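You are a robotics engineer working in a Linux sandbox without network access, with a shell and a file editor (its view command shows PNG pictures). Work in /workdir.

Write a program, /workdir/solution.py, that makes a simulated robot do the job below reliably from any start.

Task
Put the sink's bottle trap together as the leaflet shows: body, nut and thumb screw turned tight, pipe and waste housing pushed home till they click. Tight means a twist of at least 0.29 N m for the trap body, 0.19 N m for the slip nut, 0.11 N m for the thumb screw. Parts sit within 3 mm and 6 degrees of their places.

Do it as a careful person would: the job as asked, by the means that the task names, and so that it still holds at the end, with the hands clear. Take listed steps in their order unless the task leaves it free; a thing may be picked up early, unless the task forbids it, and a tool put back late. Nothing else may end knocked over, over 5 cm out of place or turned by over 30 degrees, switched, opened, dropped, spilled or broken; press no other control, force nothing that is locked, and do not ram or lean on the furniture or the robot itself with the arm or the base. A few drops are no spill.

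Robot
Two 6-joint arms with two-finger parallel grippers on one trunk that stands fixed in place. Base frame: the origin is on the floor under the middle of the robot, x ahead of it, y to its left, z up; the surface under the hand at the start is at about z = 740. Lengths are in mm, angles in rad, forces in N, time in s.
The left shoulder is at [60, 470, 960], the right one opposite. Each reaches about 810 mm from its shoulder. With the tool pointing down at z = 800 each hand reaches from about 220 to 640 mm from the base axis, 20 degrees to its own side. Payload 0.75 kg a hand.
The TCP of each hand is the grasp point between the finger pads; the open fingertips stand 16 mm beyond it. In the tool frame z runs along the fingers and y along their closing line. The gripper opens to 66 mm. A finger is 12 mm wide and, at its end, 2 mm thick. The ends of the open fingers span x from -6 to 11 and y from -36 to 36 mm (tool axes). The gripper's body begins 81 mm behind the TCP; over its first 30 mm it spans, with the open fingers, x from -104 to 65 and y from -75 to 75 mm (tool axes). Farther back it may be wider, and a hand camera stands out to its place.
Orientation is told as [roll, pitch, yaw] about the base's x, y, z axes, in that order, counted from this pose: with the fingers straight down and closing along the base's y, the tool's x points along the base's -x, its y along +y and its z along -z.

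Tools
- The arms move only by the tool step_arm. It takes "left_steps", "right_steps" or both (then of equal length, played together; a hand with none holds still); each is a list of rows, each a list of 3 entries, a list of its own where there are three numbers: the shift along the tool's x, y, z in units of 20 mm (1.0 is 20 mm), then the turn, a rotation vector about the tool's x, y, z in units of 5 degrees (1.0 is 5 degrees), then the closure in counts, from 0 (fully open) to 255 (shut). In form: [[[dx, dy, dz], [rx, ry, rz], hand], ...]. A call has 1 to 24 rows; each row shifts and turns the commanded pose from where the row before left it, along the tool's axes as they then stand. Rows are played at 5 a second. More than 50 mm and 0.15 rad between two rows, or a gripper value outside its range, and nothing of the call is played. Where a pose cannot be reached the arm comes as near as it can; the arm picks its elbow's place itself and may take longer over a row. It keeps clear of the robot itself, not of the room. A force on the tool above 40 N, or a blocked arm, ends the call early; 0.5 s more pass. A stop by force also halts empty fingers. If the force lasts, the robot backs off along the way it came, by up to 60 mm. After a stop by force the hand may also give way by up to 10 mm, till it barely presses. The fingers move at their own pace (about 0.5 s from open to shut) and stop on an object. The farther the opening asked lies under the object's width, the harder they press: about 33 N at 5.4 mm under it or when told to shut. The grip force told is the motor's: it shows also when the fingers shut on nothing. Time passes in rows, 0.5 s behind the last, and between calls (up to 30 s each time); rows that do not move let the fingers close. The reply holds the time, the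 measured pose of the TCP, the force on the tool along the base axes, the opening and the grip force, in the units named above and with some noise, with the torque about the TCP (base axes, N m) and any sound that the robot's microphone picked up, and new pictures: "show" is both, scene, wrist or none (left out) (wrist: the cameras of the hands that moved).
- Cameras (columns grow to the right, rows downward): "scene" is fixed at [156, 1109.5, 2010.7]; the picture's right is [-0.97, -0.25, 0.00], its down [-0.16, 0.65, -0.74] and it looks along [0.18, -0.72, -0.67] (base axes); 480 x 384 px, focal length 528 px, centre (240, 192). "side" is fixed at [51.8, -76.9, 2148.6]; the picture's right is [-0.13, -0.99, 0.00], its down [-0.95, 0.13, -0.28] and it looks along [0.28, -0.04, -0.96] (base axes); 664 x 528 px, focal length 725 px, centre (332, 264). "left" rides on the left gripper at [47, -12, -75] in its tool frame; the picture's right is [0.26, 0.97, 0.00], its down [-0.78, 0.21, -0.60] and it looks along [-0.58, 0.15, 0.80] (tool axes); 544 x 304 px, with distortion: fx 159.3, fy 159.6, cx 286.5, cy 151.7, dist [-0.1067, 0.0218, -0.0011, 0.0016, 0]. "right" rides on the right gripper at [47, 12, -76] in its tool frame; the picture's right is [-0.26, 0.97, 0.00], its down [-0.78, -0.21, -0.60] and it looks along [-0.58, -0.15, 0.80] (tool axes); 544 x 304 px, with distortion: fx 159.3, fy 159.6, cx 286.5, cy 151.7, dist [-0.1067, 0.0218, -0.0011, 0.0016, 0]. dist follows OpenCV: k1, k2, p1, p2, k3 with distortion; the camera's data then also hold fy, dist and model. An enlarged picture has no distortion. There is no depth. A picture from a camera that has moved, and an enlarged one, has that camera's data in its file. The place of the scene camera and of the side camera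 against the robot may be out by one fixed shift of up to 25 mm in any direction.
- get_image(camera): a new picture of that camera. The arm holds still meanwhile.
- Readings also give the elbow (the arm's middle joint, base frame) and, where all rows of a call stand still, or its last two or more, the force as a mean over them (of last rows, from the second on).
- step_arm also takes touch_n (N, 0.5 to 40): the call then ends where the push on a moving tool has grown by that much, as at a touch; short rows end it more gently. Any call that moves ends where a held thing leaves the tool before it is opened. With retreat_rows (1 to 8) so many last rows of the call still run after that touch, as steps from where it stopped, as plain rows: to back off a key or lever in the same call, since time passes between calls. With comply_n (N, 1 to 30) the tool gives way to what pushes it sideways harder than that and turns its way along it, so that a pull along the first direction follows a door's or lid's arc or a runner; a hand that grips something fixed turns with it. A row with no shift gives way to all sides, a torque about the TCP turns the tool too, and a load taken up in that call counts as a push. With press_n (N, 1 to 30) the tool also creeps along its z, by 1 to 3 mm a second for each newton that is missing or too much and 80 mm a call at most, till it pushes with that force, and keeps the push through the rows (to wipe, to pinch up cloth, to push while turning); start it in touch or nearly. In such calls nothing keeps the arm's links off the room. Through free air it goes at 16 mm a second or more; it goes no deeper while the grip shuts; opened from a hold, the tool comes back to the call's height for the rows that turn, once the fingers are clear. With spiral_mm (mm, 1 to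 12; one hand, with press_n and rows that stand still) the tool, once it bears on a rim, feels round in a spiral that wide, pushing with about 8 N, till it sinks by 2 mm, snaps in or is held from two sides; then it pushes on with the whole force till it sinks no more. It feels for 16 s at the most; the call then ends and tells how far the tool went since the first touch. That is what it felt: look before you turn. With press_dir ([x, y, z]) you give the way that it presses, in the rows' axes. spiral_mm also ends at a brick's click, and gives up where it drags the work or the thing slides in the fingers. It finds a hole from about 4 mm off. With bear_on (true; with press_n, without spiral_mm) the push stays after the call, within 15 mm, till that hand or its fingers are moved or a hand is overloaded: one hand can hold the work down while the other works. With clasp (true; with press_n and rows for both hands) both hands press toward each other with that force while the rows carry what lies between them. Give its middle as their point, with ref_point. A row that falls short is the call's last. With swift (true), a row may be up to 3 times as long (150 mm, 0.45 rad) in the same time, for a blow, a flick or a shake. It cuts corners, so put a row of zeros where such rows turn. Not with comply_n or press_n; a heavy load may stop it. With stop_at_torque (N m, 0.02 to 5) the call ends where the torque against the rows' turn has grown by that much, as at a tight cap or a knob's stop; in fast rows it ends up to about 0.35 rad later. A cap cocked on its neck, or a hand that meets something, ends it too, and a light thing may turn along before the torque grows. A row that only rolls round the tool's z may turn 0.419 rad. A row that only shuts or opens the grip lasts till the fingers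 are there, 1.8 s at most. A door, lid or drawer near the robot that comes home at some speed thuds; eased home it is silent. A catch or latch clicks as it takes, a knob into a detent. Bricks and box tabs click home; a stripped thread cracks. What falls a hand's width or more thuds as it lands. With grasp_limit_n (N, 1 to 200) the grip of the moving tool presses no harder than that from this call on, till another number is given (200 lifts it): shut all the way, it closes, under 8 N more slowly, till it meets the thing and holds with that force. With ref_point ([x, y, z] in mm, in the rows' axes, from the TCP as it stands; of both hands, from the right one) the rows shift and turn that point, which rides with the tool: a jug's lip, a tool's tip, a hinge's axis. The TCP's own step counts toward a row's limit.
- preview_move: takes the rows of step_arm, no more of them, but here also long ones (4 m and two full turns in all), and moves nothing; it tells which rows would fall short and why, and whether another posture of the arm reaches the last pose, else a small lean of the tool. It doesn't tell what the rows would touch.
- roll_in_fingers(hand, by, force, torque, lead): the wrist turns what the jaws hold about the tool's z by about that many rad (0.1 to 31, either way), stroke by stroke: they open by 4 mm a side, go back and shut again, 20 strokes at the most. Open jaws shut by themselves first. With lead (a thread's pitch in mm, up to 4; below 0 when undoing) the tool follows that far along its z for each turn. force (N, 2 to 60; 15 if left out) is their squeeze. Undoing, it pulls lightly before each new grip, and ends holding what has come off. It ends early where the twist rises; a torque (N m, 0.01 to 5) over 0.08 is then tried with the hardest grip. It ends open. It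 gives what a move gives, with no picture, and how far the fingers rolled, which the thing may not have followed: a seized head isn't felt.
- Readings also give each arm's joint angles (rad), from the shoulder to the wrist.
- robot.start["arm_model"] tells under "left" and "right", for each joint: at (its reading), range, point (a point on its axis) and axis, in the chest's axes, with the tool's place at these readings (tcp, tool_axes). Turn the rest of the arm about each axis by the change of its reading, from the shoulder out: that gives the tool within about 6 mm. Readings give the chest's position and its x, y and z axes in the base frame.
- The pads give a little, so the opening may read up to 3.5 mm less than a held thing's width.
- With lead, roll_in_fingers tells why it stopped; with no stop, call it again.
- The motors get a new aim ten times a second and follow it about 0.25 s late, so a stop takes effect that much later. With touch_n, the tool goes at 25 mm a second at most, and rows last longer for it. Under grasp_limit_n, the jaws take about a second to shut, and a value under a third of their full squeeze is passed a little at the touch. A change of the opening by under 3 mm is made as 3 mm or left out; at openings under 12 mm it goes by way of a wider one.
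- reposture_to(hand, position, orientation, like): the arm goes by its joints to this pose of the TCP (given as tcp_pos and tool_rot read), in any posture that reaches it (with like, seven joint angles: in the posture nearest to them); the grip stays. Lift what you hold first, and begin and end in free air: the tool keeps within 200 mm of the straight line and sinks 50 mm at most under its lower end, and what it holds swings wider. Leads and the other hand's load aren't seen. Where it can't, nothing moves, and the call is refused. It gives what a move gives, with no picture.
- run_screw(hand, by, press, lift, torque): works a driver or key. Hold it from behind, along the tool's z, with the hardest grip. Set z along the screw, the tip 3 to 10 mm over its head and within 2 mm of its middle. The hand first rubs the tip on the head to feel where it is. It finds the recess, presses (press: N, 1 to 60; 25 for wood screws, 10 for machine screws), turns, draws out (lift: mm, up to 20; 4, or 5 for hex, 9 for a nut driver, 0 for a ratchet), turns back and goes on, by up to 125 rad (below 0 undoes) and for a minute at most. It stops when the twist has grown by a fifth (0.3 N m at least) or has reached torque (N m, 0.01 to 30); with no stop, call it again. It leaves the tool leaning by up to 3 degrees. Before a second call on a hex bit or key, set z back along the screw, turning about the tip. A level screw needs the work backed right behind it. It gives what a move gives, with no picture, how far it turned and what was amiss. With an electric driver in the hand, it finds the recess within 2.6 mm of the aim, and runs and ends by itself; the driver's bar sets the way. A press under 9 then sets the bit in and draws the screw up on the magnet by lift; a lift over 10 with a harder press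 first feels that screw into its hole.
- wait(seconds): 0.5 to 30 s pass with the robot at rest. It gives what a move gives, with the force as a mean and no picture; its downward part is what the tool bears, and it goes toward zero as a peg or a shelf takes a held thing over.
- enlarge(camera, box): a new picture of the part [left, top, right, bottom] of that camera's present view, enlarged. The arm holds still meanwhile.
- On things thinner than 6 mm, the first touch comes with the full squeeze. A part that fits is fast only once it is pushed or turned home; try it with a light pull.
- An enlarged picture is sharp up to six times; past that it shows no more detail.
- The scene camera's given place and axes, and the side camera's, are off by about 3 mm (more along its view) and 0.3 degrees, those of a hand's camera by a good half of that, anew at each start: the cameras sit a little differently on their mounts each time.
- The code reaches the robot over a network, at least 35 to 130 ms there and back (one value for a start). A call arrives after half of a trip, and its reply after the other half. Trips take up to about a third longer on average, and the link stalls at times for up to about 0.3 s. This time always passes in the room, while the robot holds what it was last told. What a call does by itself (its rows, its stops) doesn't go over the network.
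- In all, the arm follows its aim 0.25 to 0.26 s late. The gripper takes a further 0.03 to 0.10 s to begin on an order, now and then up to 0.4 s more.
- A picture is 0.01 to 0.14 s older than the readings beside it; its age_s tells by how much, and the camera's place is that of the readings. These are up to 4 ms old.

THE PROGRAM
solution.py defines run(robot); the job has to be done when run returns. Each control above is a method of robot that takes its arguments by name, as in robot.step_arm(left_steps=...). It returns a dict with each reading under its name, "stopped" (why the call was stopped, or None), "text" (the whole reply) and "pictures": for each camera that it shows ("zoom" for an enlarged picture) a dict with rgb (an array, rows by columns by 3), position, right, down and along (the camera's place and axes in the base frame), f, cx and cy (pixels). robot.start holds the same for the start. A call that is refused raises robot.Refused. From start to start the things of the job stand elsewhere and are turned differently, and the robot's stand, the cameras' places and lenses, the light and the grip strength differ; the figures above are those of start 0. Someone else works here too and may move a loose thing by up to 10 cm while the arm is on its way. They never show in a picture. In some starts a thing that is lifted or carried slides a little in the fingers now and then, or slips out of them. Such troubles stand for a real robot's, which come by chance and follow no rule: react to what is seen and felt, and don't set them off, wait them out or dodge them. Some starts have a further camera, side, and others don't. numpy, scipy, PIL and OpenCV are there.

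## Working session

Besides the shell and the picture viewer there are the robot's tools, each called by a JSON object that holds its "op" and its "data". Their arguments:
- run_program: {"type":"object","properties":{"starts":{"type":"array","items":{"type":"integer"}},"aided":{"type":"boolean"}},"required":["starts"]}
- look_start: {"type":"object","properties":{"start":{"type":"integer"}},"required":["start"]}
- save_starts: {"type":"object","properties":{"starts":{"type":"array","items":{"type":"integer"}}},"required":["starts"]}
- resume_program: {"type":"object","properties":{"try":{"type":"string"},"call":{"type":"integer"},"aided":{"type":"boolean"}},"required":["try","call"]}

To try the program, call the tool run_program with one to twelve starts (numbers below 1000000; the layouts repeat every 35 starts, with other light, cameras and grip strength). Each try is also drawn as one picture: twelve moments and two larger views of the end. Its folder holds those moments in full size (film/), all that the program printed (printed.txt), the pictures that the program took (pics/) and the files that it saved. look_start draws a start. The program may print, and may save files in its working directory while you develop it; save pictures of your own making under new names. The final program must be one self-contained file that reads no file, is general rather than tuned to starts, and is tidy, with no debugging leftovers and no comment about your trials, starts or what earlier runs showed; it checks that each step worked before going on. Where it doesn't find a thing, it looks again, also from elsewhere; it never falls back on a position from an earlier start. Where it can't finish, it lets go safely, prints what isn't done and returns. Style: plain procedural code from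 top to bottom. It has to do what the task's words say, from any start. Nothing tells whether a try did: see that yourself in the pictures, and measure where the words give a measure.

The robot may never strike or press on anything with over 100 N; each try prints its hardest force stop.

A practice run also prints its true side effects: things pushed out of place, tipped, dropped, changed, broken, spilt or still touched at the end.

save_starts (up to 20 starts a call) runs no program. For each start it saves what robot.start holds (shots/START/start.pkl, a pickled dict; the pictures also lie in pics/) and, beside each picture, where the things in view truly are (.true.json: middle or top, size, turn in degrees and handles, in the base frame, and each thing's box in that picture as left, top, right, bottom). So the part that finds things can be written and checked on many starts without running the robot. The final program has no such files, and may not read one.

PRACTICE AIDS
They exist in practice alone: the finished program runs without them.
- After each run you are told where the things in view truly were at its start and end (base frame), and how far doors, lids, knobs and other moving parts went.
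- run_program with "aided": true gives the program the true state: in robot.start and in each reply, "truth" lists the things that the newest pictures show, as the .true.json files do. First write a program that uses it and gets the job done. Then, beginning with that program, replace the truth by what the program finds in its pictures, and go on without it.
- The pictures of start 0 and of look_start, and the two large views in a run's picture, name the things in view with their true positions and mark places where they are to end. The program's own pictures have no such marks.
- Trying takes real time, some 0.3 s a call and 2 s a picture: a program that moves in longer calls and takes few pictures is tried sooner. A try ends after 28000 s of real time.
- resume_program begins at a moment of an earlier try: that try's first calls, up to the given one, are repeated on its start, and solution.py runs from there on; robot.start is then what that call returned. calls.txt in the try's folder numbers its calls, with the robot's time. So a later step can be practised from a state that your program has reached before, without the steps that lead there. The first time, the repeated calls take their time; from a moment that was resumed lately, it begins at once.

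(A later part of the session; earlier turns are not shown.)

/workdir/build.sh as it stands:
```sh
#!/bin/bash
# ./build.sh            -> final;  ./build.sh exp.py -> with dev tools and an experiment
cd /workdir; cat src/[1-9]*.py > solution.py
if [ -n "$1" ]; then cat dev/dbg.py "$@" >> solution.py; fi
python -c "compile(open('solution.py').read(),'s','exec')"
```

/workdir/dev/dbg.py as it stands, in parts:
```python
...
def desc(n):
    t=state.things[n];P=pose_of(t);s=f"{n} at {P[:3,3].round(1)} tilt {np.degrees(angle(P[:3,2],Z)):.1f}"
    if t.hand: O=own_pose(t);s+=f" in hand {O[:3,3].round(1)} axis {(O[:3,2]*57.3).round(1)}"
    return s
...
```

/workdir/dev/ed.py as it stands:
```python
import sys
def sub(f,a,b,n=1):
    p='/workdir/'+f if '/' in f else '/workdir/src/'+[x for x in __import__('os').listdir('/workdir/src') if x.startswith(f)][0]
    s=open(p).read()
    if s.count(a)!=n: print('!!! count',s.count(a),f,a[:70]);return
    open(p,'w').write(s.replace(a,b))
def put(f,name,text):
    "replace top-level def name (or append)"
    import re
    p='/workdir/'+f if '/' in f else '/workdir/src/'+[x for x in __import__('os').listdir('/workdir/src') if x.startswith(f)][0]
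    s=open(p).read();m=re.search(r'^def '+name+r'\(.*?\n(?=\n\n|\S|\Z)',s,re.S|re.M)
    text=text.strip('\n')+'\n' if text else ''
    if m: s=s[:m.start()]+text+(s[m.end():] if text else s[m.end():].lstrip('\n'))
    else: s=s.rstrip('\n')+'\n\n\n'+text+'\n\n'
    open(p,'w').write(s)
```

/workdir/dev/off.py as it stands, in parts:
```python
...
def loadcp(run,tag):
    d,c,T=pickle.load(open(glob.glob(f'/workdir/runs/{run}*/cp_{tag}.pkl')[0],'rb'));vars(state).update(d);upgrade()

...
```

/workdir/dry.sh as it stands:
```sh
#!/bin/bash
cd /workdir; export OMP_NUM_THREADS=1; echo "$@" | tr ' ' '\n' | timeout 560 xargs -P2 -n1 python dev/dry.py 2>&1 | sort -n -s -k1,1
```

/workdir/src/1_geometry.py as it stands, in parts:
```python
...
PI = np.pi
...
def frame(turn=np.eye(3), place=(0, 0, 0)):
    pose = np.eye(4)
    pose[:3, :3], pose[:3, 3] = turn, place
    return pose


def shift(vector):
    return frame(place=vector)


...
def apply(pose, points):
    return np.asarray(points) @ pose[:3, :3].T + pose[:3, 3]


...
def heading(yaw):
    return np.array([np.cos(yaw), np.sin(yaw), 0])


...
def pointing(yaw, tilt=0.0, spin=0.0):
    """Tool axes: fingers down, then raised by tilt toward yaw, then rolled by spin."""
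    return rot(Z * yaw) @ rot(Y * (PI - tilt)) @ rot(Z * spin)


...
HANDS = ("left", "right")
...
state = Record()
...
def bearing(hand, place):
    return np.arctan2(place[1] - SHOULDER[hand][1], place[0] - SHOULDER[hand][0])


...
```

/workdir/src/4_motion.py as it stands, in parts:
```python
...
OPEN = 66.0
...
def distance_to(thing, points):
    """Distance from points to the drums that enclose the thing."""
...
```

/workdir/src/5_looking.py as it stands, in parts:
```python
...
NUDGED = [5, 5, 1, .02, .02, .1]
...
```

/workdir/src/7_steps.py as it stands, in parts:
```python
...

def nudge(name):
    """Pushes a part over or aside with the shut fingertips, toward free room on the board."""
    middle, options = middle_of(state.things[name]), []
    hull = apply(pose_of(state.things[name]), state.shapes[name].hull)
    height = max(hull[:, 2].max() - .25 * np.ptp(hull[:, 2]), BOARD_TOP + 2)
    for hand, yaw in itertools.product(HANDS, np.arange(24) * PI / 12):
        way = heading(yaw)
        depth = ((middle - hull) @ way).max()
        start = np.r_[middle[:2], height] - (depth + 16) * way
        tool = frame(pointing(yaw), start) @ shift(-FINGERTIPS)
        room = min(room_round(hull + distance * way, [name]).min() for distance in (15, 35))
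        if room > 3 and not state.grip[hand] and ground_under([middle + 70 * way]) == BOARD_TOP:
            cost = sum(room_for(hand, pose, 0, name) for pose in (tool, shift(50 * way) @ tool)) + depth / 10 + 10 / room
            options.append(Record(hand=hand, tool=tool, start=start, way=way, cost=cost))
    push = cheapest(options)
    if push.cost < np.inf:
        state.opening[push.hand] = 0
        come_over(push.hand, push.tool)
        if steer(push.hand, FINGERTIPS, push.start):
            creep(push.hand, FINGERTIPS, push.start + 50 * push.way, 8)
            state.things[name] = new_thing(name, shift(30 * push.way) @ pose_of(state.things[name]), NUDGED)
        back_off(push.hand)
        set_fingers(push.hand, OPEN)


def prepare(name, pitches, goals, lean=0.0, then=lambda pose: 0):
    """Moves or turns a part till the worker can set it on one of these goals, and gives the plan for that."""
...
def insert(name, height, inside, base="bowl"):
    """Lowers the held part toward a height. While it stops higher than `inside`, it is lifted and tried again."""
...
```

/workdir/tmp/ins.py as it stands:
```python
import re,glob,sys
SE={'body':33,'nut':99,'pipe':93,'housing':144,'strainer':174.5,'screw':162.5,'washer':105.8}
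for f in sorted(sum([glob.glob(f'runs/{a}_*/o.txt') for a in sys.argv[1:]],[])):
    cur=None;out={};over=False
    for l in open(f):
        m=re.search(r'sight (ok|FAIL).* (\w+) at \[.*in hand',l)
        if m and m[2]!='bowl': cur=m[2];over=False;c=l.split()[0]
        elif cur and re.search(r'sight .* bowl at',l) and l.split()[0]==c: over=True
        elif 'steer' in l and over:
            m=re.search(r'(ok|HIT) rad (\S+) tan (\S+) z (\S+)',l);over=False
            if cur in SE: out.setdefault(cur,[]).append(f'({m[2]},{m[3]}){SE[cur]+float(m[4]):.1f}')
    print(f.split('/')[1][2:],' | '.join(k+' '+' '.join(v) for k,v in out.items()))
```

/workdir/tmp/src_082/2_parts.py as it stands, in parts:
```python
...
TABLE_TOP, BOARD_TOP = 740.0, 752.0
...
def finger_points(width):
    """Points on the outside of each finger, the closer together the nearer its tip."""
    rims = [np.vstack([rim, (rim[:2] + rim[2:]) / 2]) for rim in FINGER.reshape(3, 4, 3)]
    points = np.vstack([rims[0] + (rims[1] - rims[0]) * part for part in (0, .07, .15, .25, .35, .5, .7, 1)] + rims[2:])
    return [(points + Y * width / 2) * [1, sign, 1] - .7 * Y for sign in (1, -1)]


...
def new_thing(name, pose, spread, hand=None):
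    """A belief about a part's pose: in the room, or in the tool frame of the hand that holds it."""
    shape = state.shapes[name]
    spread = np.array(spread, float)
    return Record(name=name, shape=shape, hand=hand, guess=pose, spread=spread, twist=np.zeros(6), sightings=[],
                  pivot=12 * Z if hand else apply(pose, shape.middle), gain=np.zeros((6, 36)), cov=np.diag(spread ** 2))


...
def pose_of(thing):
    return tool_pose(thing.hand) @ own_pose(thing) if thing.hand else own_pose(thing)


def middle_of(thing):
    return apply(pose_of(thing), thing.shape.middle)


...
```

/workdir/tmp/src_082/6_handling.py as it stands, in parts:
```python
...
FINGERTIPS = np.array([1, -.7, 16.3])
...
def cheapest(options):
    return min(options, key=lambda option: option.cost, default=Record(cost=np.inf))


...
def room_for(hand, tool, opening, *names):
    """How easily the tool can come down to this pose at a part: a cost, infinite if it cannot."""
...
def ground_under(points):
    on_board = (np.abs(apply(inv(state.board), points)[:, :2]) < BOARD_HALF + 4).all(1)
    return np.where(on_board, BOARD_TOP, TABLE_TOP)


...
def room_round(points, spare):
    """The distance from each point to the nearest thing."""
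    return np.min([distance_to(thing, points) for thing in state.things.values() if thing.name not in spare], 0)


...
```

```bash
cd /workdir; grep -c "^def nudge\|^def hang_bowl" src/7_steps.py; grep -c "^def look_for" src/8_run.py; cat > tmp/t83.py <<'EOF'
exec(open('/workdir/dev/off.py').read())
for run,pat,name in (('081_start30','cp_t47*','seal'),):
    tag=os.path.basename(glob.glob(f'/workdir/runs/{run}/{pat}.pkl')[0])[3:-4]
    loadcp(run,tag)
    print(desc(name), pose_of(state.things[name])[:3,2], [(n,middle_of(t).round()) for n,t in state.things.items() if norm(middle_of(t)-middle_of(state.things[name]))<120])
    def come_over(h,t): print('come_over',h,t[:3,3],t[:3,0])
    def steer(h,tip,p): print('steer',p);return True
    def creep(h,tip,p,s): print('creep',p)
    def back_off(h): pass
    def set_fingers(*a): pass
    for n in (name,'pipe','screw','nut','housing'):
        t=time.time();print(n,middle_of(state.things[n]));nudge(n);print(round(time.time()-t,1))
EOF
timeout 300 python tmp/t83.py; cat dev/dry.py
```

```text
2
1
seal at [476.7  22.7 780.6] tilt 90.0 [0.82 0.58 0.  ] [('washer', array([445., 114., 765.])), ('seal peg', array([448.,  24., 758.])), ('washer peg', array([445., 114., 758.])), ('seal', array([478.,  24., 781.]))]
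seal [477.97  23.61 780.59]
0.1
pipe [615.38  -3.48 769.77]
0.1
screw [ 569.9  -422.66  763.13]
come_over right [ 546.26 -415.6   785.5 ] [-0.97  0.26 -0.  ]
steer [ 545.12 -416.02  769.2 ]
creep [ 593.41 -428.96  769.2 ]
0.1
nut [589.8  178.55 761.65]
0.1
housing [ 395.77 -360.23  771.8 ]
come_over right [ 358.01 -381.23  797.87] [-0.87 -0.5  -0.  ]
steer [ 357.49 -382.33  781.57]
creep [ 400.79 -357.33  781.57]
0.1
"""Offline planning dry run: python dev/dry.py 0 1 2 ..."""
import glob,sys,os,json,pickle,time,traceback
for f in sorted(glob.glob('/workdir/src/[1-9]*.py')): exec(compile(open(f).read(),f,'exec'))
np.set_printoptions(linewidth=200, suppress=True, precision=0)
TN={'trap bowl':'bowl','bowl seal':'seal','pipe washer':'washer','waste gasket':'gasket','slip nut':'nut','inlet pipe':'pipe','waste housing':'housing','waste strainer':'strainer','thumb screw':'screw','trap body':'body'}
OUT=[]
def play(hand,aims,**k):
    q=read_joints(hand,aims[-1])
    if q is None: OUT.append('!reach');return False
    state.aim[hand]=aims[-1];state.joints[hand]=q
    g=state.grip[hand];state.width[hand]=max(state.opening[hand],getattr(g,'width',50) if g else 0)
    state.reply={h+x:[0,0,0] for h in HANDS for x in('_force','_moment')};state.reply.update(stopped=None,text='');return True
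def flip_wrist(hand,q): return play(hand,[read_pose(hand,q)])
def ease_off(*a): pass
def check_washer(*a): pass
def snapshot(hand,box): return None
def sight(view,name,spread=None,guesses=()):
    if name=='bowl': state.things[name].sightings=[1]
    if guesses and name in RINGS and pose_of(state.things[name])[2,3]<770:
        state.things[name]=new_thing(name,min(guesses,key=lambda p:reach(nearer_hand(p[:3,3]),p[:3,3])),NUDGED)
    return True
def steer(hand,tip,target,*a,**k): return play(hand,[shift(target-apply(tool_pose(hand),tip))@state.aim[hand]])
creep=steer
def take_weight(*a): pass
def bear_down(*a): pass
def press(*a): state.heard+='snap'
def stroke(*a): return True
_home=is_home;seen=set()
def is_home(name,seat,slack=1):
    if slack==1 and name not in seen: seen.add(name);return False
    return True
_pick=pick
def pick(hand,name,grip):
    T=pose_of(state.things[name])@grip.pose;OUT.append(f'{name[:3]}{hand[0].upper()}{np.degrees(angle(T[:3,2],-Z)):.0f}'+(f'({grip.cost:.1f})' if grip.cost>1.5 else ''));_pick(hand,name,grip)
_put=put_down
def put_down(hand,name,pose): OUT[-1]+='>' if pose[2,2]>.5 else '_';_put(hand,name,pose)
_steady=steady
def steady(name):
    _steady(name);g=state.grip[HELPER];OUT.append(f'[h{g.height:.0f}+{g.lift} {g.cost:.1f}]')
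class R:
    Refused=KeyError
def dry(n):
    R.start=pickle.load(open(f'/workdir/shots/{n}/start.pkl','rb'));start_up(R);state.errors,state.errors_cov,state.sighted=np.zeros(36),np.diag(ERROR_SPREAD**2),[];del OUT[:];seen.clear();t0=time.time()
    for f in glob.glob(f'/workdir/shots/{n}/pics/*.true.json'):
        for t in json.load(open(f))['things']:
            if t['name'] in TN:
                nm=TN[t['name']];sh=SHAPES[nm];turn=rot(Z*np.radians(t['yaw']+90))@rot(Y*np.radians(t['tilt']))@rot(Z*(1.31 if nm=='body' else 0))
                p=np.array(t['centre'])-turn@(sh.middle+(11.5*X if nm=='body' else 0))
                if t['tilt']<3: p[2]=t['foot_top_z'][0]
                state.things[nm]=new_thing(nm,frame(turn,p),NUDGED)
    miss=[k for k in RESTS if k not in state.things]
    if any(k in RINGS for k in miss):
        have=[k for k in RINGS if k not in miss][0]
        for k in RINGS:
            if k in miss: state.things[k]=new_thing(k,shift(np.r_[np.subtract(FIXTURES[k+' peg'],FIXTURES[have+' peg']),0])@pose_of(state.things[have]),NUDGED);miss.remove(k)
    locate_board()
    for k in miss:
        state.things[k]=new_thing(k,shift([0,0,0]),NUDGED);s=free_spots(k,lambda s:norm(s[:2]-[350,-300])/100)[0][0]
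        state.things[k]=new_thing(k,shift(s*[1,1,0])@next(resting_poses(SHAPES[k],np.radians(RESTS[k][0]),BOARD_TOP)),NUDGED)
    try:
        for h in HANDS: park(h)
        for name in STEPS:
            state.heard='';STEPS[name](name)
            if name in SEATS: add_to_stack(name)
            else: p=stack_pose()[:3,3];OUT.append(f'@{p[:2]} r{reach(WORKER,p):.0f}/{reach(HELPER,p):.0f} c{site_cost(p):.1f}')
        leave();OUT.append('OK')
    except Trouble as e: OUT.append('TROUBLE '+str(e)+' '+'>'.join(f.name for f in traceback.extract_tb(sys.exc_info()[2])[1:]))
    except Exception: OUT.append(traceback.format_exc()[-500:])
    print(n,miss or '',*OUT,f'{time.time()-t0:.0f}s',flush=True)
if __name__=='__main__':
    for n in sys.argv[1:]: dry(int(n))
```

```bash
cd /workdir; cat > tmp/e83b.py <<'EOF'
import sys; sys.path.insert(0,'/workdir/dev')
from ed import *
put('7_','nudge','''
def nudge(name):
    """Pushes a part over or aside with the shut fingertips, toward free room on the board."""
    thing, options = state.things[name], []
    middle, hull = middle_of(thing), apply(pose_of(thing), thing.shape.hull)
    height = max(hull[:, 2].max() - .25 * np.ptp(hull[:, 2]), BOARD_TOP + 2)
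    for hand, yaw, tilt in itertools.product(HANDS, np.arange(24) * PI / 12, (0, .4, .8)):
        way = heading(yaw)
        depth = ((middle - hull) @ way).max()
        start = np.r_[middle[:2], height] - (depth + 16) * way
        tool = frame(pointing(bearing(hand, start), tilt), start) @ shift(-FINGERTIPS)
        room = min([distance_to(thing, apply(tool, np.vstack(finger_points(0)))).min()]
                   + [room_round(hull + distance * way, [name]).min() for distance in (15, 35)])
        if room > 3 and not state.grip[hand] and ground_under([middle + 70 * way]) == BOARD_TOP:
            cost = sum(room_for(hand, pose, 0, name) for pose in (tool, shift(50 * way) @ tool)) + depth / 10 + 10 / room
            options.append(Record(hand=hand, tool=tool, start=start, way=way, cost=cost))
    push = cheapest(options)
    if push.cost < np.inf:
        state.opening[push.hand] = 0
        come_over(push.hand, push.tool)
        if steer(push.hand, FINGERTIPS, push.start):
            creep(push.hand, FINGERTIPS, push.start + 50 * push.way, 8)
            state.things[name] = new_thing(name, shift(30 * push.way) @ pose_of(thing), NUDGED)
        back_off(push.hand)
        set_fingers(push.hand, OPEN)
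''')
EOF
python tmp/e83b.py; timeout 300 python tmp/t83.py; ./dry.sh 32 33 34 0
```

```text
seal at [476.7  22.7 780.6] tilt 90.0 [0.82 0.58 0.  ] [('washer', array([445., 114., 765.])), ('seal peg', array([448.,  24., 758.])), ('washer peg', array([445., 114., 758.])), ('seal', array([478.,  24., 781.]))]
seal [477.97  23.61 780.59]
come_over left [457.57  18.14 810.24] [-0.61  0.69 -0.39]
steer [460.62  13.6  794.84]
creep [503.92  38.6  794.84]
0.3
pipe [615.38  -3.48 769.77]
come_over right [615.71 -45.06 792.62] [-0.55 -0.42 -0.72]
steer [624.88 -38.94 780.55]
creep [611.94   9.35 780.55]
0.3
screw [ 569.9  -422.66  763.13]
come_over right [ 584.35 -445.28  785.5 ] [-1.   -0.05 -0.  ]
steer [ 583.39 -446.02  769.2 ]
creep [ 558.39 -402.72  769.2 ]
0.3
nut [589.8  178.55 761.65]
come_over left [596.37 223.27 781.84] [-0.84  0.39 -0.39]
steer [601.   220.36 766.44]
creep [588.06 172.06 766.44]
0.3
housing [ 395.77 -360.23  771.8 ]
come_over right [ 408.08 -402.15  797.87] [-0.98 -0.19 -0.  ]
steer [ 407.23 -403.03  781.57]
creep [ 394.29 -354.73  781.57]
0.3
0  bowR0> @[ 357. -146.] r439/684 c0.0 seaR11 bodL31> bodR0 [h14+50 1.1] wasL0> wasR0 nutL15> nutR0 [h72+0 1.5] pipR22 houR0 gasR10 strR0 scrR35 scrR0 [h149+0 1.4] OK 26s
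32  gasR11> bowR15> @[ 379. -150.] r451/697 c0.4 seaL11> seaR0 bodR46(1.7)> bodR0 [h14+50 1.0] wasL0> wasR0 nutL15> nutR0 [h72+0 1.5] pipR32 houR0 gasR0 strR0 scrR38(1.9) scrR0 [h149+0 1.4] OK 35s
33  scrR0_ bowL0> bowR0> @[ 417. -178.] r462/740 c1.4 seaL11> seaR0 bodL34> bodR0 [h14+50 1.1] wasL0> wasR0 nutL0> nutR0 [h72+0 1.6] pipR22 houR0 gasR11 strR0 scrR35 scrR0 [h149+0 1.4] OK 50s
34  gasR11> bowR15> @[ 353. -162.] r425/696 c0.0 seaL11> seaR0 bodL34(1.7)> bodR0 [h14+50 1.1] wasL0> wasR0 nutL15> nutR0 [h72+0 1.5] pipR44(2.2) houR0 gasR0 strR0 scrR0_ scrR35 scrR0 [h149+0 1.4] OK 29s
```

```bash
cd /workdir; ./build.sh dev/full.py && python -m pyflakes solution.py 2>&1 | grep -v "redefinition" | head; wc -l solution.py; rm -rf tmp/src_083; cp -r src tmp/src_083; df -h /workdir | tail -1
```

```text
python3.13: No module named pyflakes
2559 solution.py
/dev/vda        252G  8.0G   74G  10% /
```

{"op": "run_program", "data": {"starts": [32,33,34,35,36,37,38,39,40,41,42,43]}}

```text
start 32: the program ran to its end; ended at 2905 s after 2271 calls; force stops 0; side effects: none; picture: runs/083_start32/film.png
truly, at the start (base frame, mm): trap bowl middle [483.0, -101.0, 773.0], turned -122.0 degrees; bowl seal middle [427.0, 55.0, 763.0], turned -89.0 degrees; pipe washer middle [426.0, 145.0, 765.0], turned -89.0 degrees; waste gasket middle [429.0, -205.0, 764.0], turned -89.0 degrees; waste strainer middle [541.0, -405.0, 758.0], turned 45.0 degrees; trap body middle [594.0, -96.0, 777.0], turned 68.0 degrees; slip nut middle [412.0, 250.0, 761.0], turned 155.0 degrees; inlet pipe middle [594.0, -209.0, 770.0], turned 69.0 degrees; waste housing middle [560.0, -304.0, 771.0], turned -89.0 degrees; thumb screw middle [447.0, -402.0, 764.0], turned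 -82.0 degrees; trap board middle [488.0, -75.0, 754.0], turned -89.0 degrees
truly, at the end (base frame, mm): trap bowl middle [377.0, -155.0, 773.0], turned -12.0 degrees; bowl seal middle [377.0, -154.0, 783.0], turned -165.0 degrees; pipe washer middle [377.0, -155.0, 864.0], turned -69.0 degrees; waste gasket middle [377.0, -154.0, 934.0], turned -43.0 degrees; waste strainer middle [377.0, -154.0, 932.0], turned 106.0 degrees; trap body middle [383.0, -165.0, 824.0], turned -58.0 degrees; slip nut middle [377.0, -155.0, 861.0], turned 143.0 degrees; inlet pipe middle [377.0, -155.0, 868.0], turned 111.0 degrees; waste housing middle [377.0, -155.0, 916.0], turned -55.0 degrees; thumb screw middle [377.0, -155.0, 933.0], turned -37.0 degrees
At the nut: the nut is not where it was.
At the screw: the screw is not where it was.
At the screw: the screw does not go in.
At the screw: the screw does not go in.
At the screw: the bowl is not where it was.

start 33: the program ran to its end; ended at 2304 s after 1717 calls; force stops 0; side effects: none; picture: runs/083_start33/film.png
truly, at the start (base frame, mm): trap bowl middle [407.0, 128.0, 773.0], turned 95.0 degrees; bowl seal middle [330.0, 163.0, 763.0], turned -90.0 degrees; pipe washer middle [331.0, 253.0, 765.0], turned -90.0 degrees; waste gasket middle [328.0, -97.0, 764.0], turned -90.0 degrees; waste strainer middle [555.0, -192.0, 758.0], turned 163.0 degrees; trap body middle [513.0, 215.0, 777.0], turned 44.0 degrees; slip nut middle [399.0, 406.0, 761.0], turned -50.0 degrees; inlet pipe middle [455.0, -61.0, 770.0], turned -168.0 degrees; waste housing middle [305.0, -268.0, 771.0], turned 142.0 degrees; thumb screw middle [442.0, -226.0, 764.0], turned 36.0 degrees; trap board middle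 [389.0, 33.0, 754.0], turned -90.0 degrees; trap leaflet middle [705.0, 331.0, 873.0], turned -86.0 degrees
truly, at the end (base frame, mm): trap bowl middle [406.0, -184.0, 773.0], turned 27.0 degrees; bowl seal middle [406.0, -183.0, 783.0], turned -45.0 degrees; pipe washer middle [406.0, -184.0, 864.0], turned -54.0 degrees; waste gasket middle [406.0, -183.0, 934.0], turned -115.0 degrees; waste strainer middle [405.0, -184.0, 932.0], turned 179.0 degrees; trap body middle [410.0, -195.0, 824.0], turned -70.0 degrees; slip nut middle [406.0, -184.0, 861.0], turned -81.0 degrees; inlet pipe middle [406.0, -184.0, 868.0], turned 104.0 degrees; waste housing middle [406.0, -184.0, 916.0], turned -171.0 degrees; thumb screw middle [406.0, -184.0, 933.0], turned 55.0 degrees

start 34: the program ran to its end; ended at 2357 s after 1807 calls; force stops 0; side effects: none; picture: runs/083_start34/film.png
truly, at the start (base frame, mm): trap bowl middle [401.0, 39.0, 773.0], turned -83.0 degrees; bowl seal middle [394.0, 163.0, 763.0], turned -90.0 degrees; pipe washer middle [394.0, 253.0, 765.0], turned -90.0 degrees; waste gasket middle [393.0, -97.0, 764.0], turned -90.0 degrees; waste strainer middle [596.0, -260.0, 758.0], turned 139.0 degrees; trap body middle [581.0, 119.0, 777.0], turned -16.0 degrees; slip nut middle [529.0, 369.0, 761.0], turned -72.0 degrees; inlet pipe middle [582.0, -11.0, 770.0], turned -177.0 degrees; waste housing middle [361.0, -297.0, 771.0], turned -70.0 degrees; thumb screw middle [522.0, -282.0, 764.0], turned 111.0 degrees; trap board middle [454.0, 33.0, 754.0], turned -90.0 degrees
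truly, at the end (base frame, mm): trap bowl middle [345.0, -167.0, 773.0], turned 40.0 degrees; bowl seal middle [345.0, -167.0, 783.0], turned 97.0 degrees; pipe washer middle [345.0, -166.0, 864.0], turned -73.0 degrees; waste gasket middle [345.0, -166.0, 934.0], turned -31.0 degrees; waste strainer middle [346.0, -166.0, 932.0], turned 171.0 degrees; trap body middle [349.0, -178.0, 824.0], turned -74.0 degrees; slip nut middle [345.0, -167.0, 861.0], turned 28.0 degrees; inlet pipe middle [345.0, -167.0, 868.0], turned 10.0 degrees; waste housing middle [345.0, -167.0, 916.0], turned -84.0 degrees; thumb screw middle [345.0, -167.0, 933.0], turned 96.0 degrees
At the seal: the seal is not where it was.

start 35: the program ran to its end; ended at 2037 s after 1431 calls; force stops 0; side effects: none; picture: runs/083_start35/film.png
truly, at the start (base frame, mm): trap bowl middle [441.0, -137.0, 773.0], turned -108.0 degrees; bowl seal middle [396.0, -16.0, 763.0], turned -90.0 degrees; pipe washer middle [396.0, 74.0, 765.0], turned -90.0 degrees; waste gasket middle [397.0, -276.0, 764.0], turned -90.0 degrees; waste strainer middle [350.0, -444.0, 758.0], turned -138.0 degrees; trap body middle [540.0, -25.0, 777.0], turned 26.0 degrees; slip nut middle [563.0, 165.0, 761.0], turned 123.0 degrees; inlet pipe middle [547.0, -156.0, 770.0], turned 149.0 degrees; waste housing middle [552.0, -381.0, 771.0], turned 104.0 degrees; thumb screw middle [533.0, -473.0, 764.0], turned -20.0 degrees; trap board middle [457.0, -146.0, 754.0], turned -90.0 degrees
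truly, at the end (base frame, mm): trap bowl middle [334.0, -128.0, 773.0], turned -10.0 degrees; bowl seal middle [335.0, -129.0, 783.0], turned 129.0 degrees; pipe washer middle [334.0, -129.0, 864.0], turned -123.0 degrees; waste gasket middle [334.0, -128.0, 934.0], turned 1.0 degrees; waste strainer middle [334.0, -128.0, 932.0], turned -96.0 degrees; trap body middle [336.0, -140.0, 824.0], turned -84.0 degrees; slip nut middle [334.0, -128.0, 861.0], turned -137.0 degrees; inlet pipe middle [334.0, -128.0, 868.0], turned -58.0 degrees; waste housing middle [334.0, -128.0, 916.0], turned 132.0 degrees; thumb screw middle [334.0, -128.0, 933.0], turned 156.0 degrees
At the bowl: the bowl is not where it was.

start 36: the program ran to its end; ended at 2198 s after 1650 calls; force stops 0; side effects: none; picture: runs/083_start36/film.png
truly, at the start (base frame, mm): trap bowl middle [395.0, -10.0, 773.0], turned -101.0 degrees; bowl seal middle [346.0, 114.0, 763.0], turned -90.0 degrees; pipe washer middle [346.0, 204.0, 765.0], turned -90.0 degrees; waste gasket middle [345.0, -146.0, 764.0], turned -90.0 degrees; waste strainer middle [299.0, -262.0, 758.0], turned -43.0 degrees; trap body middle [476.0, 81.0, 777.0], turned -164.0 degrees; slip nut middle [525.0, 258.0, 761.0], turned -66.0 degrees; inlet pipe middle [490.0, -58.0, 770.0], turned -14.0 degrees; waste housing middle [523.0, -251.0, 771.0], turned -111.0 degrees; thumb screw middle [475.0, -366.0, 764.0], turned -90.0 degrees; trap board middle [405.0, -16.0, 754.0], turned -90.0 degrees; trap leaflet middle [725.0, 270.0, 873.0], turned -84.0 degrees
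truly, at the end (base frame, mm): trap bowl middle [394.0, -187.0, 773.0], turned -73.0 degrees; bowl seal middle [394.0, -186.0, 783.0], turned -133.0 degrees; pipe washer middle [394.0, -188.0, 864.0], turned -24.0 degrees; waste gasket middle [394.0, -187.0, 934.0], turned 158.0 degrees; waste strainer middle [394.0, -187.0, 932.0], turned 12.0 degrees; trap body middle [399.0, -198.0, 824.0], turned -65.0 degrees; slip nut middle [394.0, -187.0, 861.0], turned -99.0 degrees; inlet pipe middle [394.0, -187.0, 868.0], turned 82.0 degrees; waste housing middle [394.0, -187.0, 916.0], turned -101.0 degrees; thumb screw middle [394.0, -187.0, 933.0], turned 57.0 degrees
At the gasket: the gasket is not where it was.

start 37: the program ran to its end; ended at 2198 s after 1706 calls; force stops 0; side effects: none; picture: runs/083_start37/film.png
truly, at the start (base frame, mm): trap bowl middle [432.0, -35.0, 773.0], turned 178.0 degrees; bowl seal middle [401.0, 68.0, 763.0], turned -90.0 degrees; pipe washer middle [402.0, 158.0, 765.0], turned -90.0 degrees; waste gasket middle [400.0, -192.0, 764.0], turned -90.0 degrees; waste strainer middle [406.0, -438.0, 758.0], turned -145.0 degrees; trap body middle [520.0, -118.0, 777.0], turned -107.0 degrees; slip nut middle [588.0, 216.0, 761.0], turned 115.0 degrees; inlet pipe middle [609.0, -261.0, 769.0], turned -84.0 degrees; waste housing middle [352.0, -348.0, 771.0], turned -160.0 degrees; thumb screw middle [491.0, -402.0, 764.0], turned 10.0 degrees; trap board middle [461.0, -62.0, 754.0], turned -90.0 degrees
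truly, at the end (base frame, mm): trap bowl middle [344.0, -135.0, 773.0], turned 59.0 degrees; bowl seal middle [344.0, -135.0, 783.0], turned 56.0 degrees; pipe washer middle [344.0, -135.0, 864.0], turned -162.0 degrees; waste gasket middle [343.0, -135.0, 934.0], turned -87.0 degrees; waste strainer middle [344.0, -136.0, 932.0], turned -14.0 degrees; trap body middle [347.0, -147.0, 824.0], turned -75.0 degrees; slip nut middle [344.0, -135.0, 861.0], turned 145.0 degrees; inlet pipe middle [344.0, -135.0, 868.0], turned -47.0 degrees; waste housing middle [344.0, -135.0, 916.0], turned -137.0 degrees; thumb screw middle [344.0, -135.0, 933.0], turned 80.0 degrees
At the bowl: the fingers did not get round the gasket.
At the body: the body is not where it was.
At the strainer: the strainer is not where it was.

start 38: the program ran to its end; ended at 2434 s after 1743 calls; force stops 0; side effects: none; picture: runs/083_start38/film.png
truly, at the start (base frame, mm): trap bowl middle [387.0, -116.0, 773.0], turned 67.0 degrees; bowl seal middle [388.0, 59.0, 763.0], turned -89.0 degrees; pipe washer middle [387.0, 149.0, 765.0], turned -89.0 degrees; waste gasket middle [391.0, -201.0, 764.0], turned -89.0 degrees; waste strainer middle [430.0, -298.0, 758.0], turned 47.0 degrees; trap body middle [570.0, 139.0, 777.0], turned 88.0 degrees; slip nut middle [393.0, 226.0, 761.0], turned 133.0 degrees; inlet pipe middle [560.0, -54.0, 770.0], turned 28.0 degrees; waste housing middle [336.0, -372.0, 771.0], turned -4.0 degrees; thumb screw middle [574.0, -357.0, 764.0], turned -168.0 degrees; trap board middle [450.0, -71.0, 754.0], turned -89.0 degrees
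truly, at the end (base frame, mm): trap bowl middle [330.0, -117.0, 773.0], turned 132.0 degrees; bowl seal middle [330.0, -118.0, 783.0], turned 41.0 degrees; pipe washer middle [331.0, -117.0, 864.0], turned -133.0 degrees; waste gasket middle [330.0, -117.0, 934.0], turned 18.0 degrees; waste strainer middle [330.0, -118.0, 932.0], turned 47.0 degrees; trap body middle [329.0, -129.0, 824.0], turned -93.0 degrees; slip nut middle [330.0, -117.0, 861.0], turned -49.0 degrees; inlet pipe middle [330.0, -117.0, 868.0], turned -74.0 degrees; waste housing middle [330.0, -117.0, 916.0], turned 29.0 degrees; thumb screw middle [330.0, -117.0, 933.0], turned 156.0 degrees
At the bowl: the gasket is not where it was.
At the bowl: the bowl is not where it was.

start 39: the program ran to its end; ended at 2147 s after 1552 calls; force stops 1, the hardest at 40 N; side effects: none; picture: runs/083_start39/film.png
truly, at the start (base frame, mm): trap bowl middle [388.0, -85.0, 773.0], turned 127.0 degrees; bowl seal middle [383.0, 30.0, 763.0], turned -91.0 degrees; pipe washer middle [384.0, 120.0, 765.0], turned -91.0 degrees; waste gasket middle [381.0, -230.0, 764.0], turned -91.0 degrees; waste strainer middle [391.0, -487.0, 755.0], turned 168.0 degrees; trap body middle [522.0, -4.0, 777.0], turned -162.0 degrees; slip nut middle [421.0, 197.0, 761.0], turned 7.0 degrees; inlet pipe middle [527.0, -155.0, 770.0], turned 135.0 degrees; waste housing middle [545.0, -349.0, 771.0], turned -13.0 degrees; thumb screw middle [460.0, -445.0, 764.0], turned 166.0 degrees; trap board middle [442.0, -101.0, 754.0], turned -91.0 degrees; trap leaflet middle [766.0, 60.0, 873.0], turned -89.0 degrees
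truly, at the end (base frame, mm): trap bowl middle [335.0, -117.0, 773.0], turned -29.0 degrees; bowl seal middle [336.0, -116.0, 783.0], turned -35.0 degrees; pipe washer middle [335.0, -117.0, 864.0], turned -40.0 degrees; waste gasket middle [336.0, -117.0, 934.0], turned 55.0 degrees; waste strainer middle [335.0, -116.0, 932.0], turned -61.0 degrees; trap body middle [337.0, -128.0, 824.0], turned -83.0 degrees; slip nut middle [335.0, -117.0, 861.0], turned -148.0 degrees; inlet pipe middle [335.0, -117.0, 868.0], turned 130.0 degrees; waste housing middle [335.0, -117.0, 916.0], turned 32.0 degrees; thumb screw middle [335.0, -117.0, 933.0], turned -161.0 degrees
At the gasket: the gasket is not where it was.

start 40: the program ran to its end; ended at 2444 s after 1847 calls; force stops 0; side effects: none; picture: runs/083_start40/film.png
truly, at the start (base frame, mm): trap bowl middle [432.0, -97.0, 773.0], turned 31.0 degrees; bowl seal middle [389.0, 67.0, 763.0], turned -89.0 degrees; pipe washer middle [388.0, 157.0, 765.0], turned -89.0 degrees; waste gasket middle [394.0, -193.0, 764.0], turned -89.0 degrees; waste strainer middle [498.0, -315.0, 758.0], turned 6.0 degrees; trap body middle [544.0, 114.0, 777.0], turned -104.0 degrees; slip nut middle [427.0, 293.0, 761.0], turned 155.0 degrees; inlet pipe middle [607.0, -169.0, 768.0], turned 100.0 degrees; waste housing middle [346.0, -380.0, 771.0], turned -132.0 degrees; thumb screw middle [318.0, -284.0, 764.0], turned 37.0 degrees; trap board middle [452.0, -62.0, 754.0], turned -89.0 degrees
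truly, at the end (base frame, mm): trap bowl middle [346.0, -125.0, 773.0], turned -128.0 degrees; bowl seal middle [346.0, -124.0, 783.0], turned -171.0 degrees; pipe washer middle [346.0, -125.0, 864.0], turned -106.0 degrees; waste gasket middle [345.0, -125.0, 934.0], turned -38.0 degrees; waste strainer middle [346.0, -125.0, 932.0], turned 32.0 degrees; trap body middle [349.0, -136.0, 824.0], turned -73.0 degrees; slip nut middle [346.0, -125.0, 861.0], turned -93.0 degrees; inlet pipe middle [346.0, -125.0, 868.0], turned 64.0 degrees; waste housing middle [346.0, -125.0, 916.0], turned -102.0 degrees; thumb screw middle [346.0, -125.0, 933.0], turned -73.0 degrees
At the body: the body is not where it was.
At the screw: the screw is not where it was.

start 41: the program ran to its end; ended at 2380 s after 1759 calls; force stops 0; side effects: none; picture: runs/083_start41/film.png
truly, at the start (base frame, mm): trap bowl middle [345.0, -65.0, 773.0], turned 137.0 degrees; bowl seal middle [343.0, 101.0, 763.0], turned -92.0 degrees; pipe washer middle [346.0, 191.0, 765.0], turned -92.0 degrees; waste gasket middle [335.0, -159.0, 764.0], turned -92.0 degrees; waste strainer middle [292.0, -256.0, 758.0], turned 79.0 degrees; trap body middle [539.0, 194.0, 777.0], turned 78.0 degrees; slip nut middle [424.0, 336.0, 761.0], turned -145.0 degrees; inlet pipe middle [457.0, -32.0, 770.0], turned -123.0 degrees; waste housing middle [441.0, -375.0, 771.0], turned -98.0 degrees; thumb screw middle [345.0, -346.0, 764.0], turned 177.0 degrees; trap board middle [399.0, -31.0, 754.0], turned -92.0 degrees; trap leaflet middle [746.0, 135.0, 873.0], turned -78.0 degrees
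truly, at the end (base frame, mm): trap bowl middle [394.0, -193.0, 773.0], turned 15.0 degrees; bowl seal middle [394.0, -192.0, 783.0], turned -67.0 degrees; pipe washer middle [394.0, -193.0, 864.0], turned -48.0 degrees; waste gasket middle [394.0, -192.0, 934.0], turned -71.0 degrees; waste strainer middle [393.0, -193.0, 932.0], turned 117.0 degrees; trap body middle [397.0, -204.0, 824.0], turned -77.0 degrees; slip nut middle [394.0, -193.0, 861.0], turned -8.0 degrees; inlet pipe middle [394.0, -193.0, 868.0], turned -45.0 degrees; waste housing middle [394.0, -193.0, 916.0], turned -43.0 degrees; thumb screw middle [394.0, -193.0, 933.0], turned 145.0 degrees
At the pipe: the pipe is not where it was.

start 42: the program ran to its end; ended at 2457 s after 1975 calls; force stops 0; side effects: none; picture: runs/083_start42/film.png
truly, at the start (base frame, mm): trap bowl middle [405.0, -5.0, 773.0], turned 68.0 degrees; bowl seal middle [395.0, 115.0, 763.0], turned -91.0 degrees; pipe washer middle [396.0, 205.0, 765.0], turned -91.0 degrees; waste gasket middle [390.0, -145.0, 764.0], turned -91.0 degrees; waste strainer middle [388.0, -425.0, 746.0], turned -2.0 degrees; trap body middle [568.0, 114.0, 777.0], turned -161.0 degrees; slip nut middle [550.0, 334.0, 761.0], turned 143.0 degrees; inlet pipe middle [572.0, -74.0, 770.0], turned 126.0 degrees; waste housing middle [537.0, -267.0, 771.0], turned -96.0 degrees; thumb screw middle [515.0, -341.0, 764.0], turned -128.0 degrees; trap board middle [452.0, -16.0, 754.0], turned -91.0 degrees
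truly, at the end (base frame, mm): trap bowl middle [345.0, -195.0, 773.0], turned 6.0 degrees; bowl seal middle [345.0, -195.0, 783.0], turned 149.0 degrees; pipe washer middle [345.0, -195.0, 864.0], turned 113.0 degrees; waste gasket middle [345.0, -195.0, 934.0], turned -26.0 degrees; waste strainer middle [345.0, -195.0, 932.0], turned -33.0 degrees; trap body middle [348.0, -207.0, 824.0], turned -77.0 degrees; slip nut middle [345.0, -195.0, 863.0], turned 102.0 degrees; inlet pipe middle [345.0, -195.0, 868.0], turned 89.0 degrees; waste housing middle [345.0, -195.0, 916.0], turned -79.0 degrees; thumb screw middle [345.0, -195.0, 933.0], turned 143.0 degrees
At the seal: the seal is not where it was.
At the seal: the seal is not where it was.
At the seal: the seal is not where it was.
At the seal: the seal is not where it was.
At the seal: the seal is not where it was.

start 43: the program ran to its end; ended at 2682 s after 2128 calls; force stops 0; side effects: none; picture: runs/083_start43/film.png
truly, at the start (base frame, mm): trap bowl middle [434.0, -15.0, 773.0], turned -167.0 degrees; bowl seal middle [385.0, 164.0, 763.0], turned -90.0 degrees; pipe washer middle [385.0, 254.0, 765.0], turned -90.0 degrees; waste gasket middle [384.0, -96.0, 764.0], turned -90.0 degrees; waste strainer middle [518.0, -277.0, 758.0], turned 25.0 degrees; trap body middle [558.0, 146.0, 777.0], turned 110.0 degrees; slip nut middle [392.0, 343.0, 761.0], turned -164.0 degrees; inlet pipe middle [581.0, -93.0, 770.0], turned 97.0 degrees; waste housing middle [334.0, -281.0, 771.0], turned 172.0 degrees; thumb screw middle [331.0, -204.0, 764.0], turned -61.0 degrees; trap board middle [444.0, 33.0, 754.0], turned -90.0 degrees
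truly, at the end (base frame, mm): trap bowl middle [379.0, -163.0, 773.0], turned 149.0 degrees; bowl seal middle [378.0, -164.0, 783.0], turned 62.0 degrees; pipe washer middle [379.0, -163.0, 864.0], turned -46.0 degrees; waste gasket middle [378.0, -163.0, 934.0], turned -55.0 degrees; waste strainer middle [378.0, -163.0, 932.0], turned 52.0 degrees; trap body middle [384.0, -174.0, 824.0], turned -64.0 degrees; slip nut middle [379.0, -163.0, 861.0], turned 66.0 degrees; inlet pipe middle [379.0, -163.0, 868.0], turned 134.0 degrees; waste housing middle [379.0, -163.0, 916.0], turned -162.0 degrees; thumb screw middle [379.0, -163.0, 933.0], turned 59.0 degrees
At the seal: the fingers did not get round the seal.
At the seal: the fingers did not get round the seal.
At the seal: the fingers did not get round the seal.
At the seal: the fingers did not get round the seal.
At the screw: the screw does not go in.
At the screw: the bowl is not where it was.
```

```bash
cd /workdir; awk '/checkpoint washer/,/checkpoint nut/' runs/083_start42/o.txt | cut -c1-230 | tail -40
```

```text
#1165 l steer 5 steps ok rad -1.3 tan -0.8 z -0.3 F [-2.9, -0.5, 2.2] reach 508
#1166 l sight ok s0.84 h1.00 x0 s0.84 h1.00 x0 nut at [549.3 333.9 752. ] tilt 0.2
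#1175 l steer 9 steps ok rad 0.1 tan 0.5 z 0.2 F [0.9, -0.4, 3.2] reach 508
#1184 back_off rad [-0.6 -2.4 -1.2 -1.8 -1.2  0.9  2.1] tan 0.1
#1185 l sight ok s0.82 h0.90 x0 s0.82 h0.90 x0 nut at [552.3 334.4 815.8] tilt 0.9 in hand [-0.3 -0.1 16.1] axis [ -0.1  -0.4 -57.3]
   width 53.8 29.7
#1185 PUT nut at [320.  18. 752.] lean 0.0
#1190 l sight ok s0.79 h0.90 x0 s0.79 h0.90 x0 nut at [318.6  18.5 786.4] tilt 0.2 in hand [-0.3 -0.1 16.2] axis [ -0.1  -0.5 -57.3]
#1200 l steer 10 steps HIT rad -1.2 tan -0.6 z 0.9 F [-1.4, 2.1, 6.8] reach 521
#1210 back_off rad [ 1.2  0.   0.1  0.9  1.2  1.5  2.6 -0.4] tan 0.7
#1211 l sight ok s0.85 h1.00 x0 s0.85 h1.00 x0 nut at [319.3  18.3 751.9] tilt 0.4
#1211 PICK nut right w 55 wall 0 tilt 0 slant 0.00 cost 0.30
#1217 r sight ok s0.83 h1.00 x0 s0.83 h1.00 x0 nut at [319.4  18.2 751.7] tilt 0.2
#1224 r steer 7 steps ok rad 0.6 tan -0.2 z 0.0 F [1.5, 3.2, 2.0] reach 553
#1225 r sight ok s0.84 h1.00 x2 s0.84 h1.00 x0 nut at [319.4  18.3 751.9] tilt 0.3
#1232 r steer 7 steps ok rad -0.8 tan -0.5 z 0.4 F [0.8, -0.8, 2.3] reach 553
#1243 r sight ok s0.81 h0.87 x0 s0.81 h0.87 x0 nut at [319.4  19.7 815.5] tilt 0.4 in hand [ 0.8  0.  17.5] axis [ -0.5  -0.3 -57.3]
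   width 53.4 29.9
#1248 r sight ok s0.80 h0.88 x0 s0.80 h0.88 x0 nut at [ 346.8 -192.7  901.7] tilt 0.1 in hand [ 0.8  0.  17.4] axis [ -0.5  -0.2 -57.3]
#1248 r sight ok s0.79 h0.63 x0 s0.79 h0.63 x0 bowl at [ 347.3 -191.8  752.1] tilt 0.1
#1253 l sight ok s0.80 h1.00 x2 s0.80 h1.00 x0 bowl at [ 347.6 -191.6  751.9] tilt 0.1
#1258 l sight ok s0.80 h0.96 x1 s0.80 h0.95 x0 bowl at [ 347.6 -191.5  751.9] tilt 0.1
#1268 STEADY h 72 lift 0 w 54.5
#1269 r sight ok s0.82 h0.88 x0 s0.82 h0.88 x0 nut at [ 346.3 -194.3  898.9] tilt 0.5 in hand [ 0.8  0.1 17.4] axis [ -0.5  -0.2 -57.3]
#1269 r sight ok s0.78 h0.50 x0 s0.78 h0.50 x0 bowl at [ 347.2 -192.3  752.3] tilt 0.5
#1277 r steer 8 steps HIT rad 1.0 tan 0.4 z 11.7 F [2.8, 2.3, 12.3] reach 400
#1286 r sight ok s0.81 h0.88 x0 s0.81 h0.88 x0 nut at [ 354.5 -185.   904.6] tilt 3.0 in hand [ 0.8  0.1 17.4] axis [ -0.4  -0.3 -57.3]
#1286 r sight ok s0.79 h0.40 x0 s0.79 h0.40 x0 bowl at [ 348.3 -192.6  752.3] tilt 0.5
#1296 r steer 8 steps HIT rad 0.0 tan -0.2 z 9.1 F [-2.2, -2.0, 13.4] reach 401
#1303 r sight ok s0.82 h0.88 x0 s0.82 h0.88 x0 nut at [ 350.4 -191.7  857.8] tilt 0.3
#1314 stroke False drag 0.061962890625 -2.87:-0.01 -1.78:0.11 -0.68:0.11 0.42:0.12 1.53:0.12 2.63:0.17 w 53.8
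#1317 r sight ok s0.83 h0.88 x0 s0.83 h0.88 x0 nut at [ 346.8 -193.7  855.3] tilt 0.4
   !! 1326 stopped in row 9 (right hand): the torque grew by the amount asked
#1329 stroke True drag 0.061472167968750005 -2.87:-0.03 -1.78:0.15 -0.68:0.10 0.42:0.14 0.95:-0.23 0.95:0.27 0.98:0.32 1.01:0.39 w 53.4
#1352 r sight ok s0.74 h0.54 x1 s0.74 h0.54 x1 bowl at [ 347.2 -192.4  752.4] tilt 0.1
#1352 r sight ok s0.81 h0.93 x0 s0.81 h0.93 x0 nut at [ 347.4 -192.5  853. ] tilt 0.1
#1354 r sight ok s0.77 h0.66 x2 bowl at [ 347.4 -192.3  752.3] tilt 0.2
#1354 r sight ok s0.82 h0.89 x1 s0.82 h0.89 x0 nut at [ 347.6 -192.5  853. ] tilt 0.1
#1354 SEAT nut seat [  0.2   0.1 100.8] tilt 0.1 bowl [ 347.5 -192.3  752.2]
== checkpoint nut call 1355 t 1646.5
```

```bash
cd /workdir; for r in runs/083_*; do echo "$r: $(grep -E 'SEAT (body|nut|screw)' $r/o.txt | sed -E 's/.*SEAT ([a-z]+) seat \[ *([-0-9. ]+)\] tilt ([0-9.]+).*/\1 \2 t\3 |/' | tr -s ' ' | tr '\n' ' ')"; done; python tmp/ins.py 083 | tail -30 | cut -c1-200
```

```text
runs/083_start32: body 0.4 0.1 32.9 t0.2 | nut -0.1 -0.1 98.3 t0.3 | screw -0.3 -0.1 161.7 t0.3 | 
runs/083_start33: body 0.3 0.1 32.9 t0.1 | nut -0.1 0.1 98.2 t1.9 | screw 0.3 0.1 162. t0.3 | 
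runs/083_start34: body 2. -0.8 33.4 t0.2 | nut -0.6 -0. 97.8 t0.1 | screw -0.7 0.1 161.6 t0.9 | 
runs/083_start35: body 0.5 0.2 33.6 t0.1 | nut -0.2 -0.1 98.5 t0.1 | screw -0.3 -0.5 162. t0.6 | 
runs/083_start36: body -0. -0. 32.9 t0.0 | nut -0.5 0.4 98.1 t1.9 | screw -0.2 0.2 162.1 t0.8 | 
runs/083_start37: body 0.6 0.2 33.7 t0.2 | nut -0.4 0.3 98.4 t0.4 | screw -0.9 -0.1 162.1 t0.6 | 
runs/083_start38: body 0.5 0.4 33.1 t0.1 | nut -0.6 -0.1 98.4 t0.1 | screw -0.7 -0.4 161.5 t0.5 | 
runs/083_start39: body 0.5 0.1 33.6 t0.2 | nut -0.1 -0.2 98.5 t1.7 | screw -1. -0.9 161.5 t0.7 | 
runs/083_start40: body 0.5 -0.2 33.3 t0.2 | nut -0.1 -0. 98.8 t0.2 | screw -0.6 -0.1 162.1 t0.5 | 
runs/083_start41: body 0.1 0.2 32.8 t0.2 | nut -0.2 0.4 98.4 t0.3 | screw -0.6 0.2 161.9 t1.1 | 
runs/083_start42: body 0.8 -0.1 33. t0.1 | nut 0.2 0.1 100.8 t0.1 | screw 0.3 -0.2 162.6 t0.2 | 
runs/083_start43: body -0.1 -0.2 32.3 t0.1 | nut -0.3 -0. 98.3 t2.1 | screw 0.8 0.3 162.4 t0.7 | 
3_start32 body (1.3,-1.1)42.6 | washer (0.6,-0.1)108.6 | nut (0.8,-0.1)109.2 | pipe (0.1,0.3)93.4 | housing (0.7,0.2)144.2 | strainer (0.8,0.2)179.1 | screw (1.0,-1.8)168.4
3_start33 body (2.4,-2.0)42.0 | washer (1.6,-0.1)108.4 | nut (1.7,0.4)110.3 (0.3,0.6)109.4 | pipe (-0.3,-0.2)92.7 | housing (0.8,-0.1)144.2 | strainer (0.8,0.4)181.1 | screw (1.0,-0.5)165.5
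3_start34 body (0.1,-0.8)42.4 | washer (0.7,-0.2)107.9 | nut (0.9,0.3)110.7 (0.4,0.1)109.3 | pipe (0.5,-0.2)93.1 | housing (1.0,0.5)144.2 | strainer (0.4,0.6)174.5 | screw (0.8,-0.8)167.7
3_start35 body (-0.2,-0.4)42.8 | washer (1.0,-0.5)108.0 | nut (0.2,-0.1)107.6 | pipe (-0.4,0.1)92.4 | housing (0.7,0.2)144.7 | strainer (2.1,-0.0)177.2 | screw (-0.1,-0.4)168.8
3_start36 body (1.8,0.2)42.5 | washer (0.3,0.5)108.1 | nut (-0.0,-0.4)107.4 | pipe (-0.9,-0.3)92.7 | housing (0.6,0.2)144.5 | strainer (1.4,0.8)177.5 | screw (0.2,-0.5)167.6
3_start37 body (0.8,-1.2)43.0 | washer (1.3,0.9)110.2 | nut (0.9,0.2)109.8 (-0.2,-0.6)107.6 | pipe (-0.0,-0.2)93.3 | housing (1.2,-0.5)144.9 | strainer (1.1,0.7)178.0 | screw (0.7,-0.7)168.0
3_start38 body (1.4,-1.6)42.3 | washer (-0.0,-0.6)110.3 | nut (1.8,0.1)112.0 (0.4,-0.5)108.2 | pipe (0.3,-0.3)93.2 | housing (1.1,-0.4)144.5 | strainer (1.1,0.7)178.8 | screw (0.6,-0.7)168.0
3_start39 body (0.5,0.5)42.5 | washer (1.0,-0.1)107.9 | nut (0.2,-0.7)109.6 (0.4,-0.0)107.3 | pipe (0.0,-0.3)92.7 | housing (0.3,0.2)144.6 | strainer (0.2,-0.1)177.2 | screw (0.4,-0.6)168.3
3_start40 body (2.6,-0.9)42.0 | washer (0.8,-0.2)108.1 | nut (2.2,0.9)110.6 (0.4,-0.6)107.1 | pipe (0.2,-0.3)93.5 | housing (0.7,0.2)144.4 | strainer (1.3,0.7)177.1 | screw (0.6,-0.6)167.6
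3_start41 body (0.6,0.8)42.6 | washer (0.5,-1.0)109.7 | nut (0.8,0.3)109.9 (0.3,-0.1)107.4 | pipe (-0.1,0.0)92.5 | housing (-0.1,-0.6)144.6 | strainer (1.8,0.6)177.4 | screw (0.5,0.4)167.9
3_start42 body (3.0,-1.7)42.6 | washer (1.6,-0.1)108.4 | nut (1.0,0.4)110.7 (0.0,-0.2)108.1 | pipe (-1.0,-0.4)93.1 | housing (0.3,-0.2)144.6 | strainer (2.1,0.3)178.2 | screw (0.5,-0.9)167.4
3_start43 body (0.3,-0.1)42.4 | washer (1.1,1.6)110.0 | nut (-0.3,-0.2)107.4 | pipe (-0.4,-0.1)93.5 | housing (0.7,0.5)144.5 | strainer (2.0,0.9)178.9 | screw (-0.0,-0.6)166.7
```

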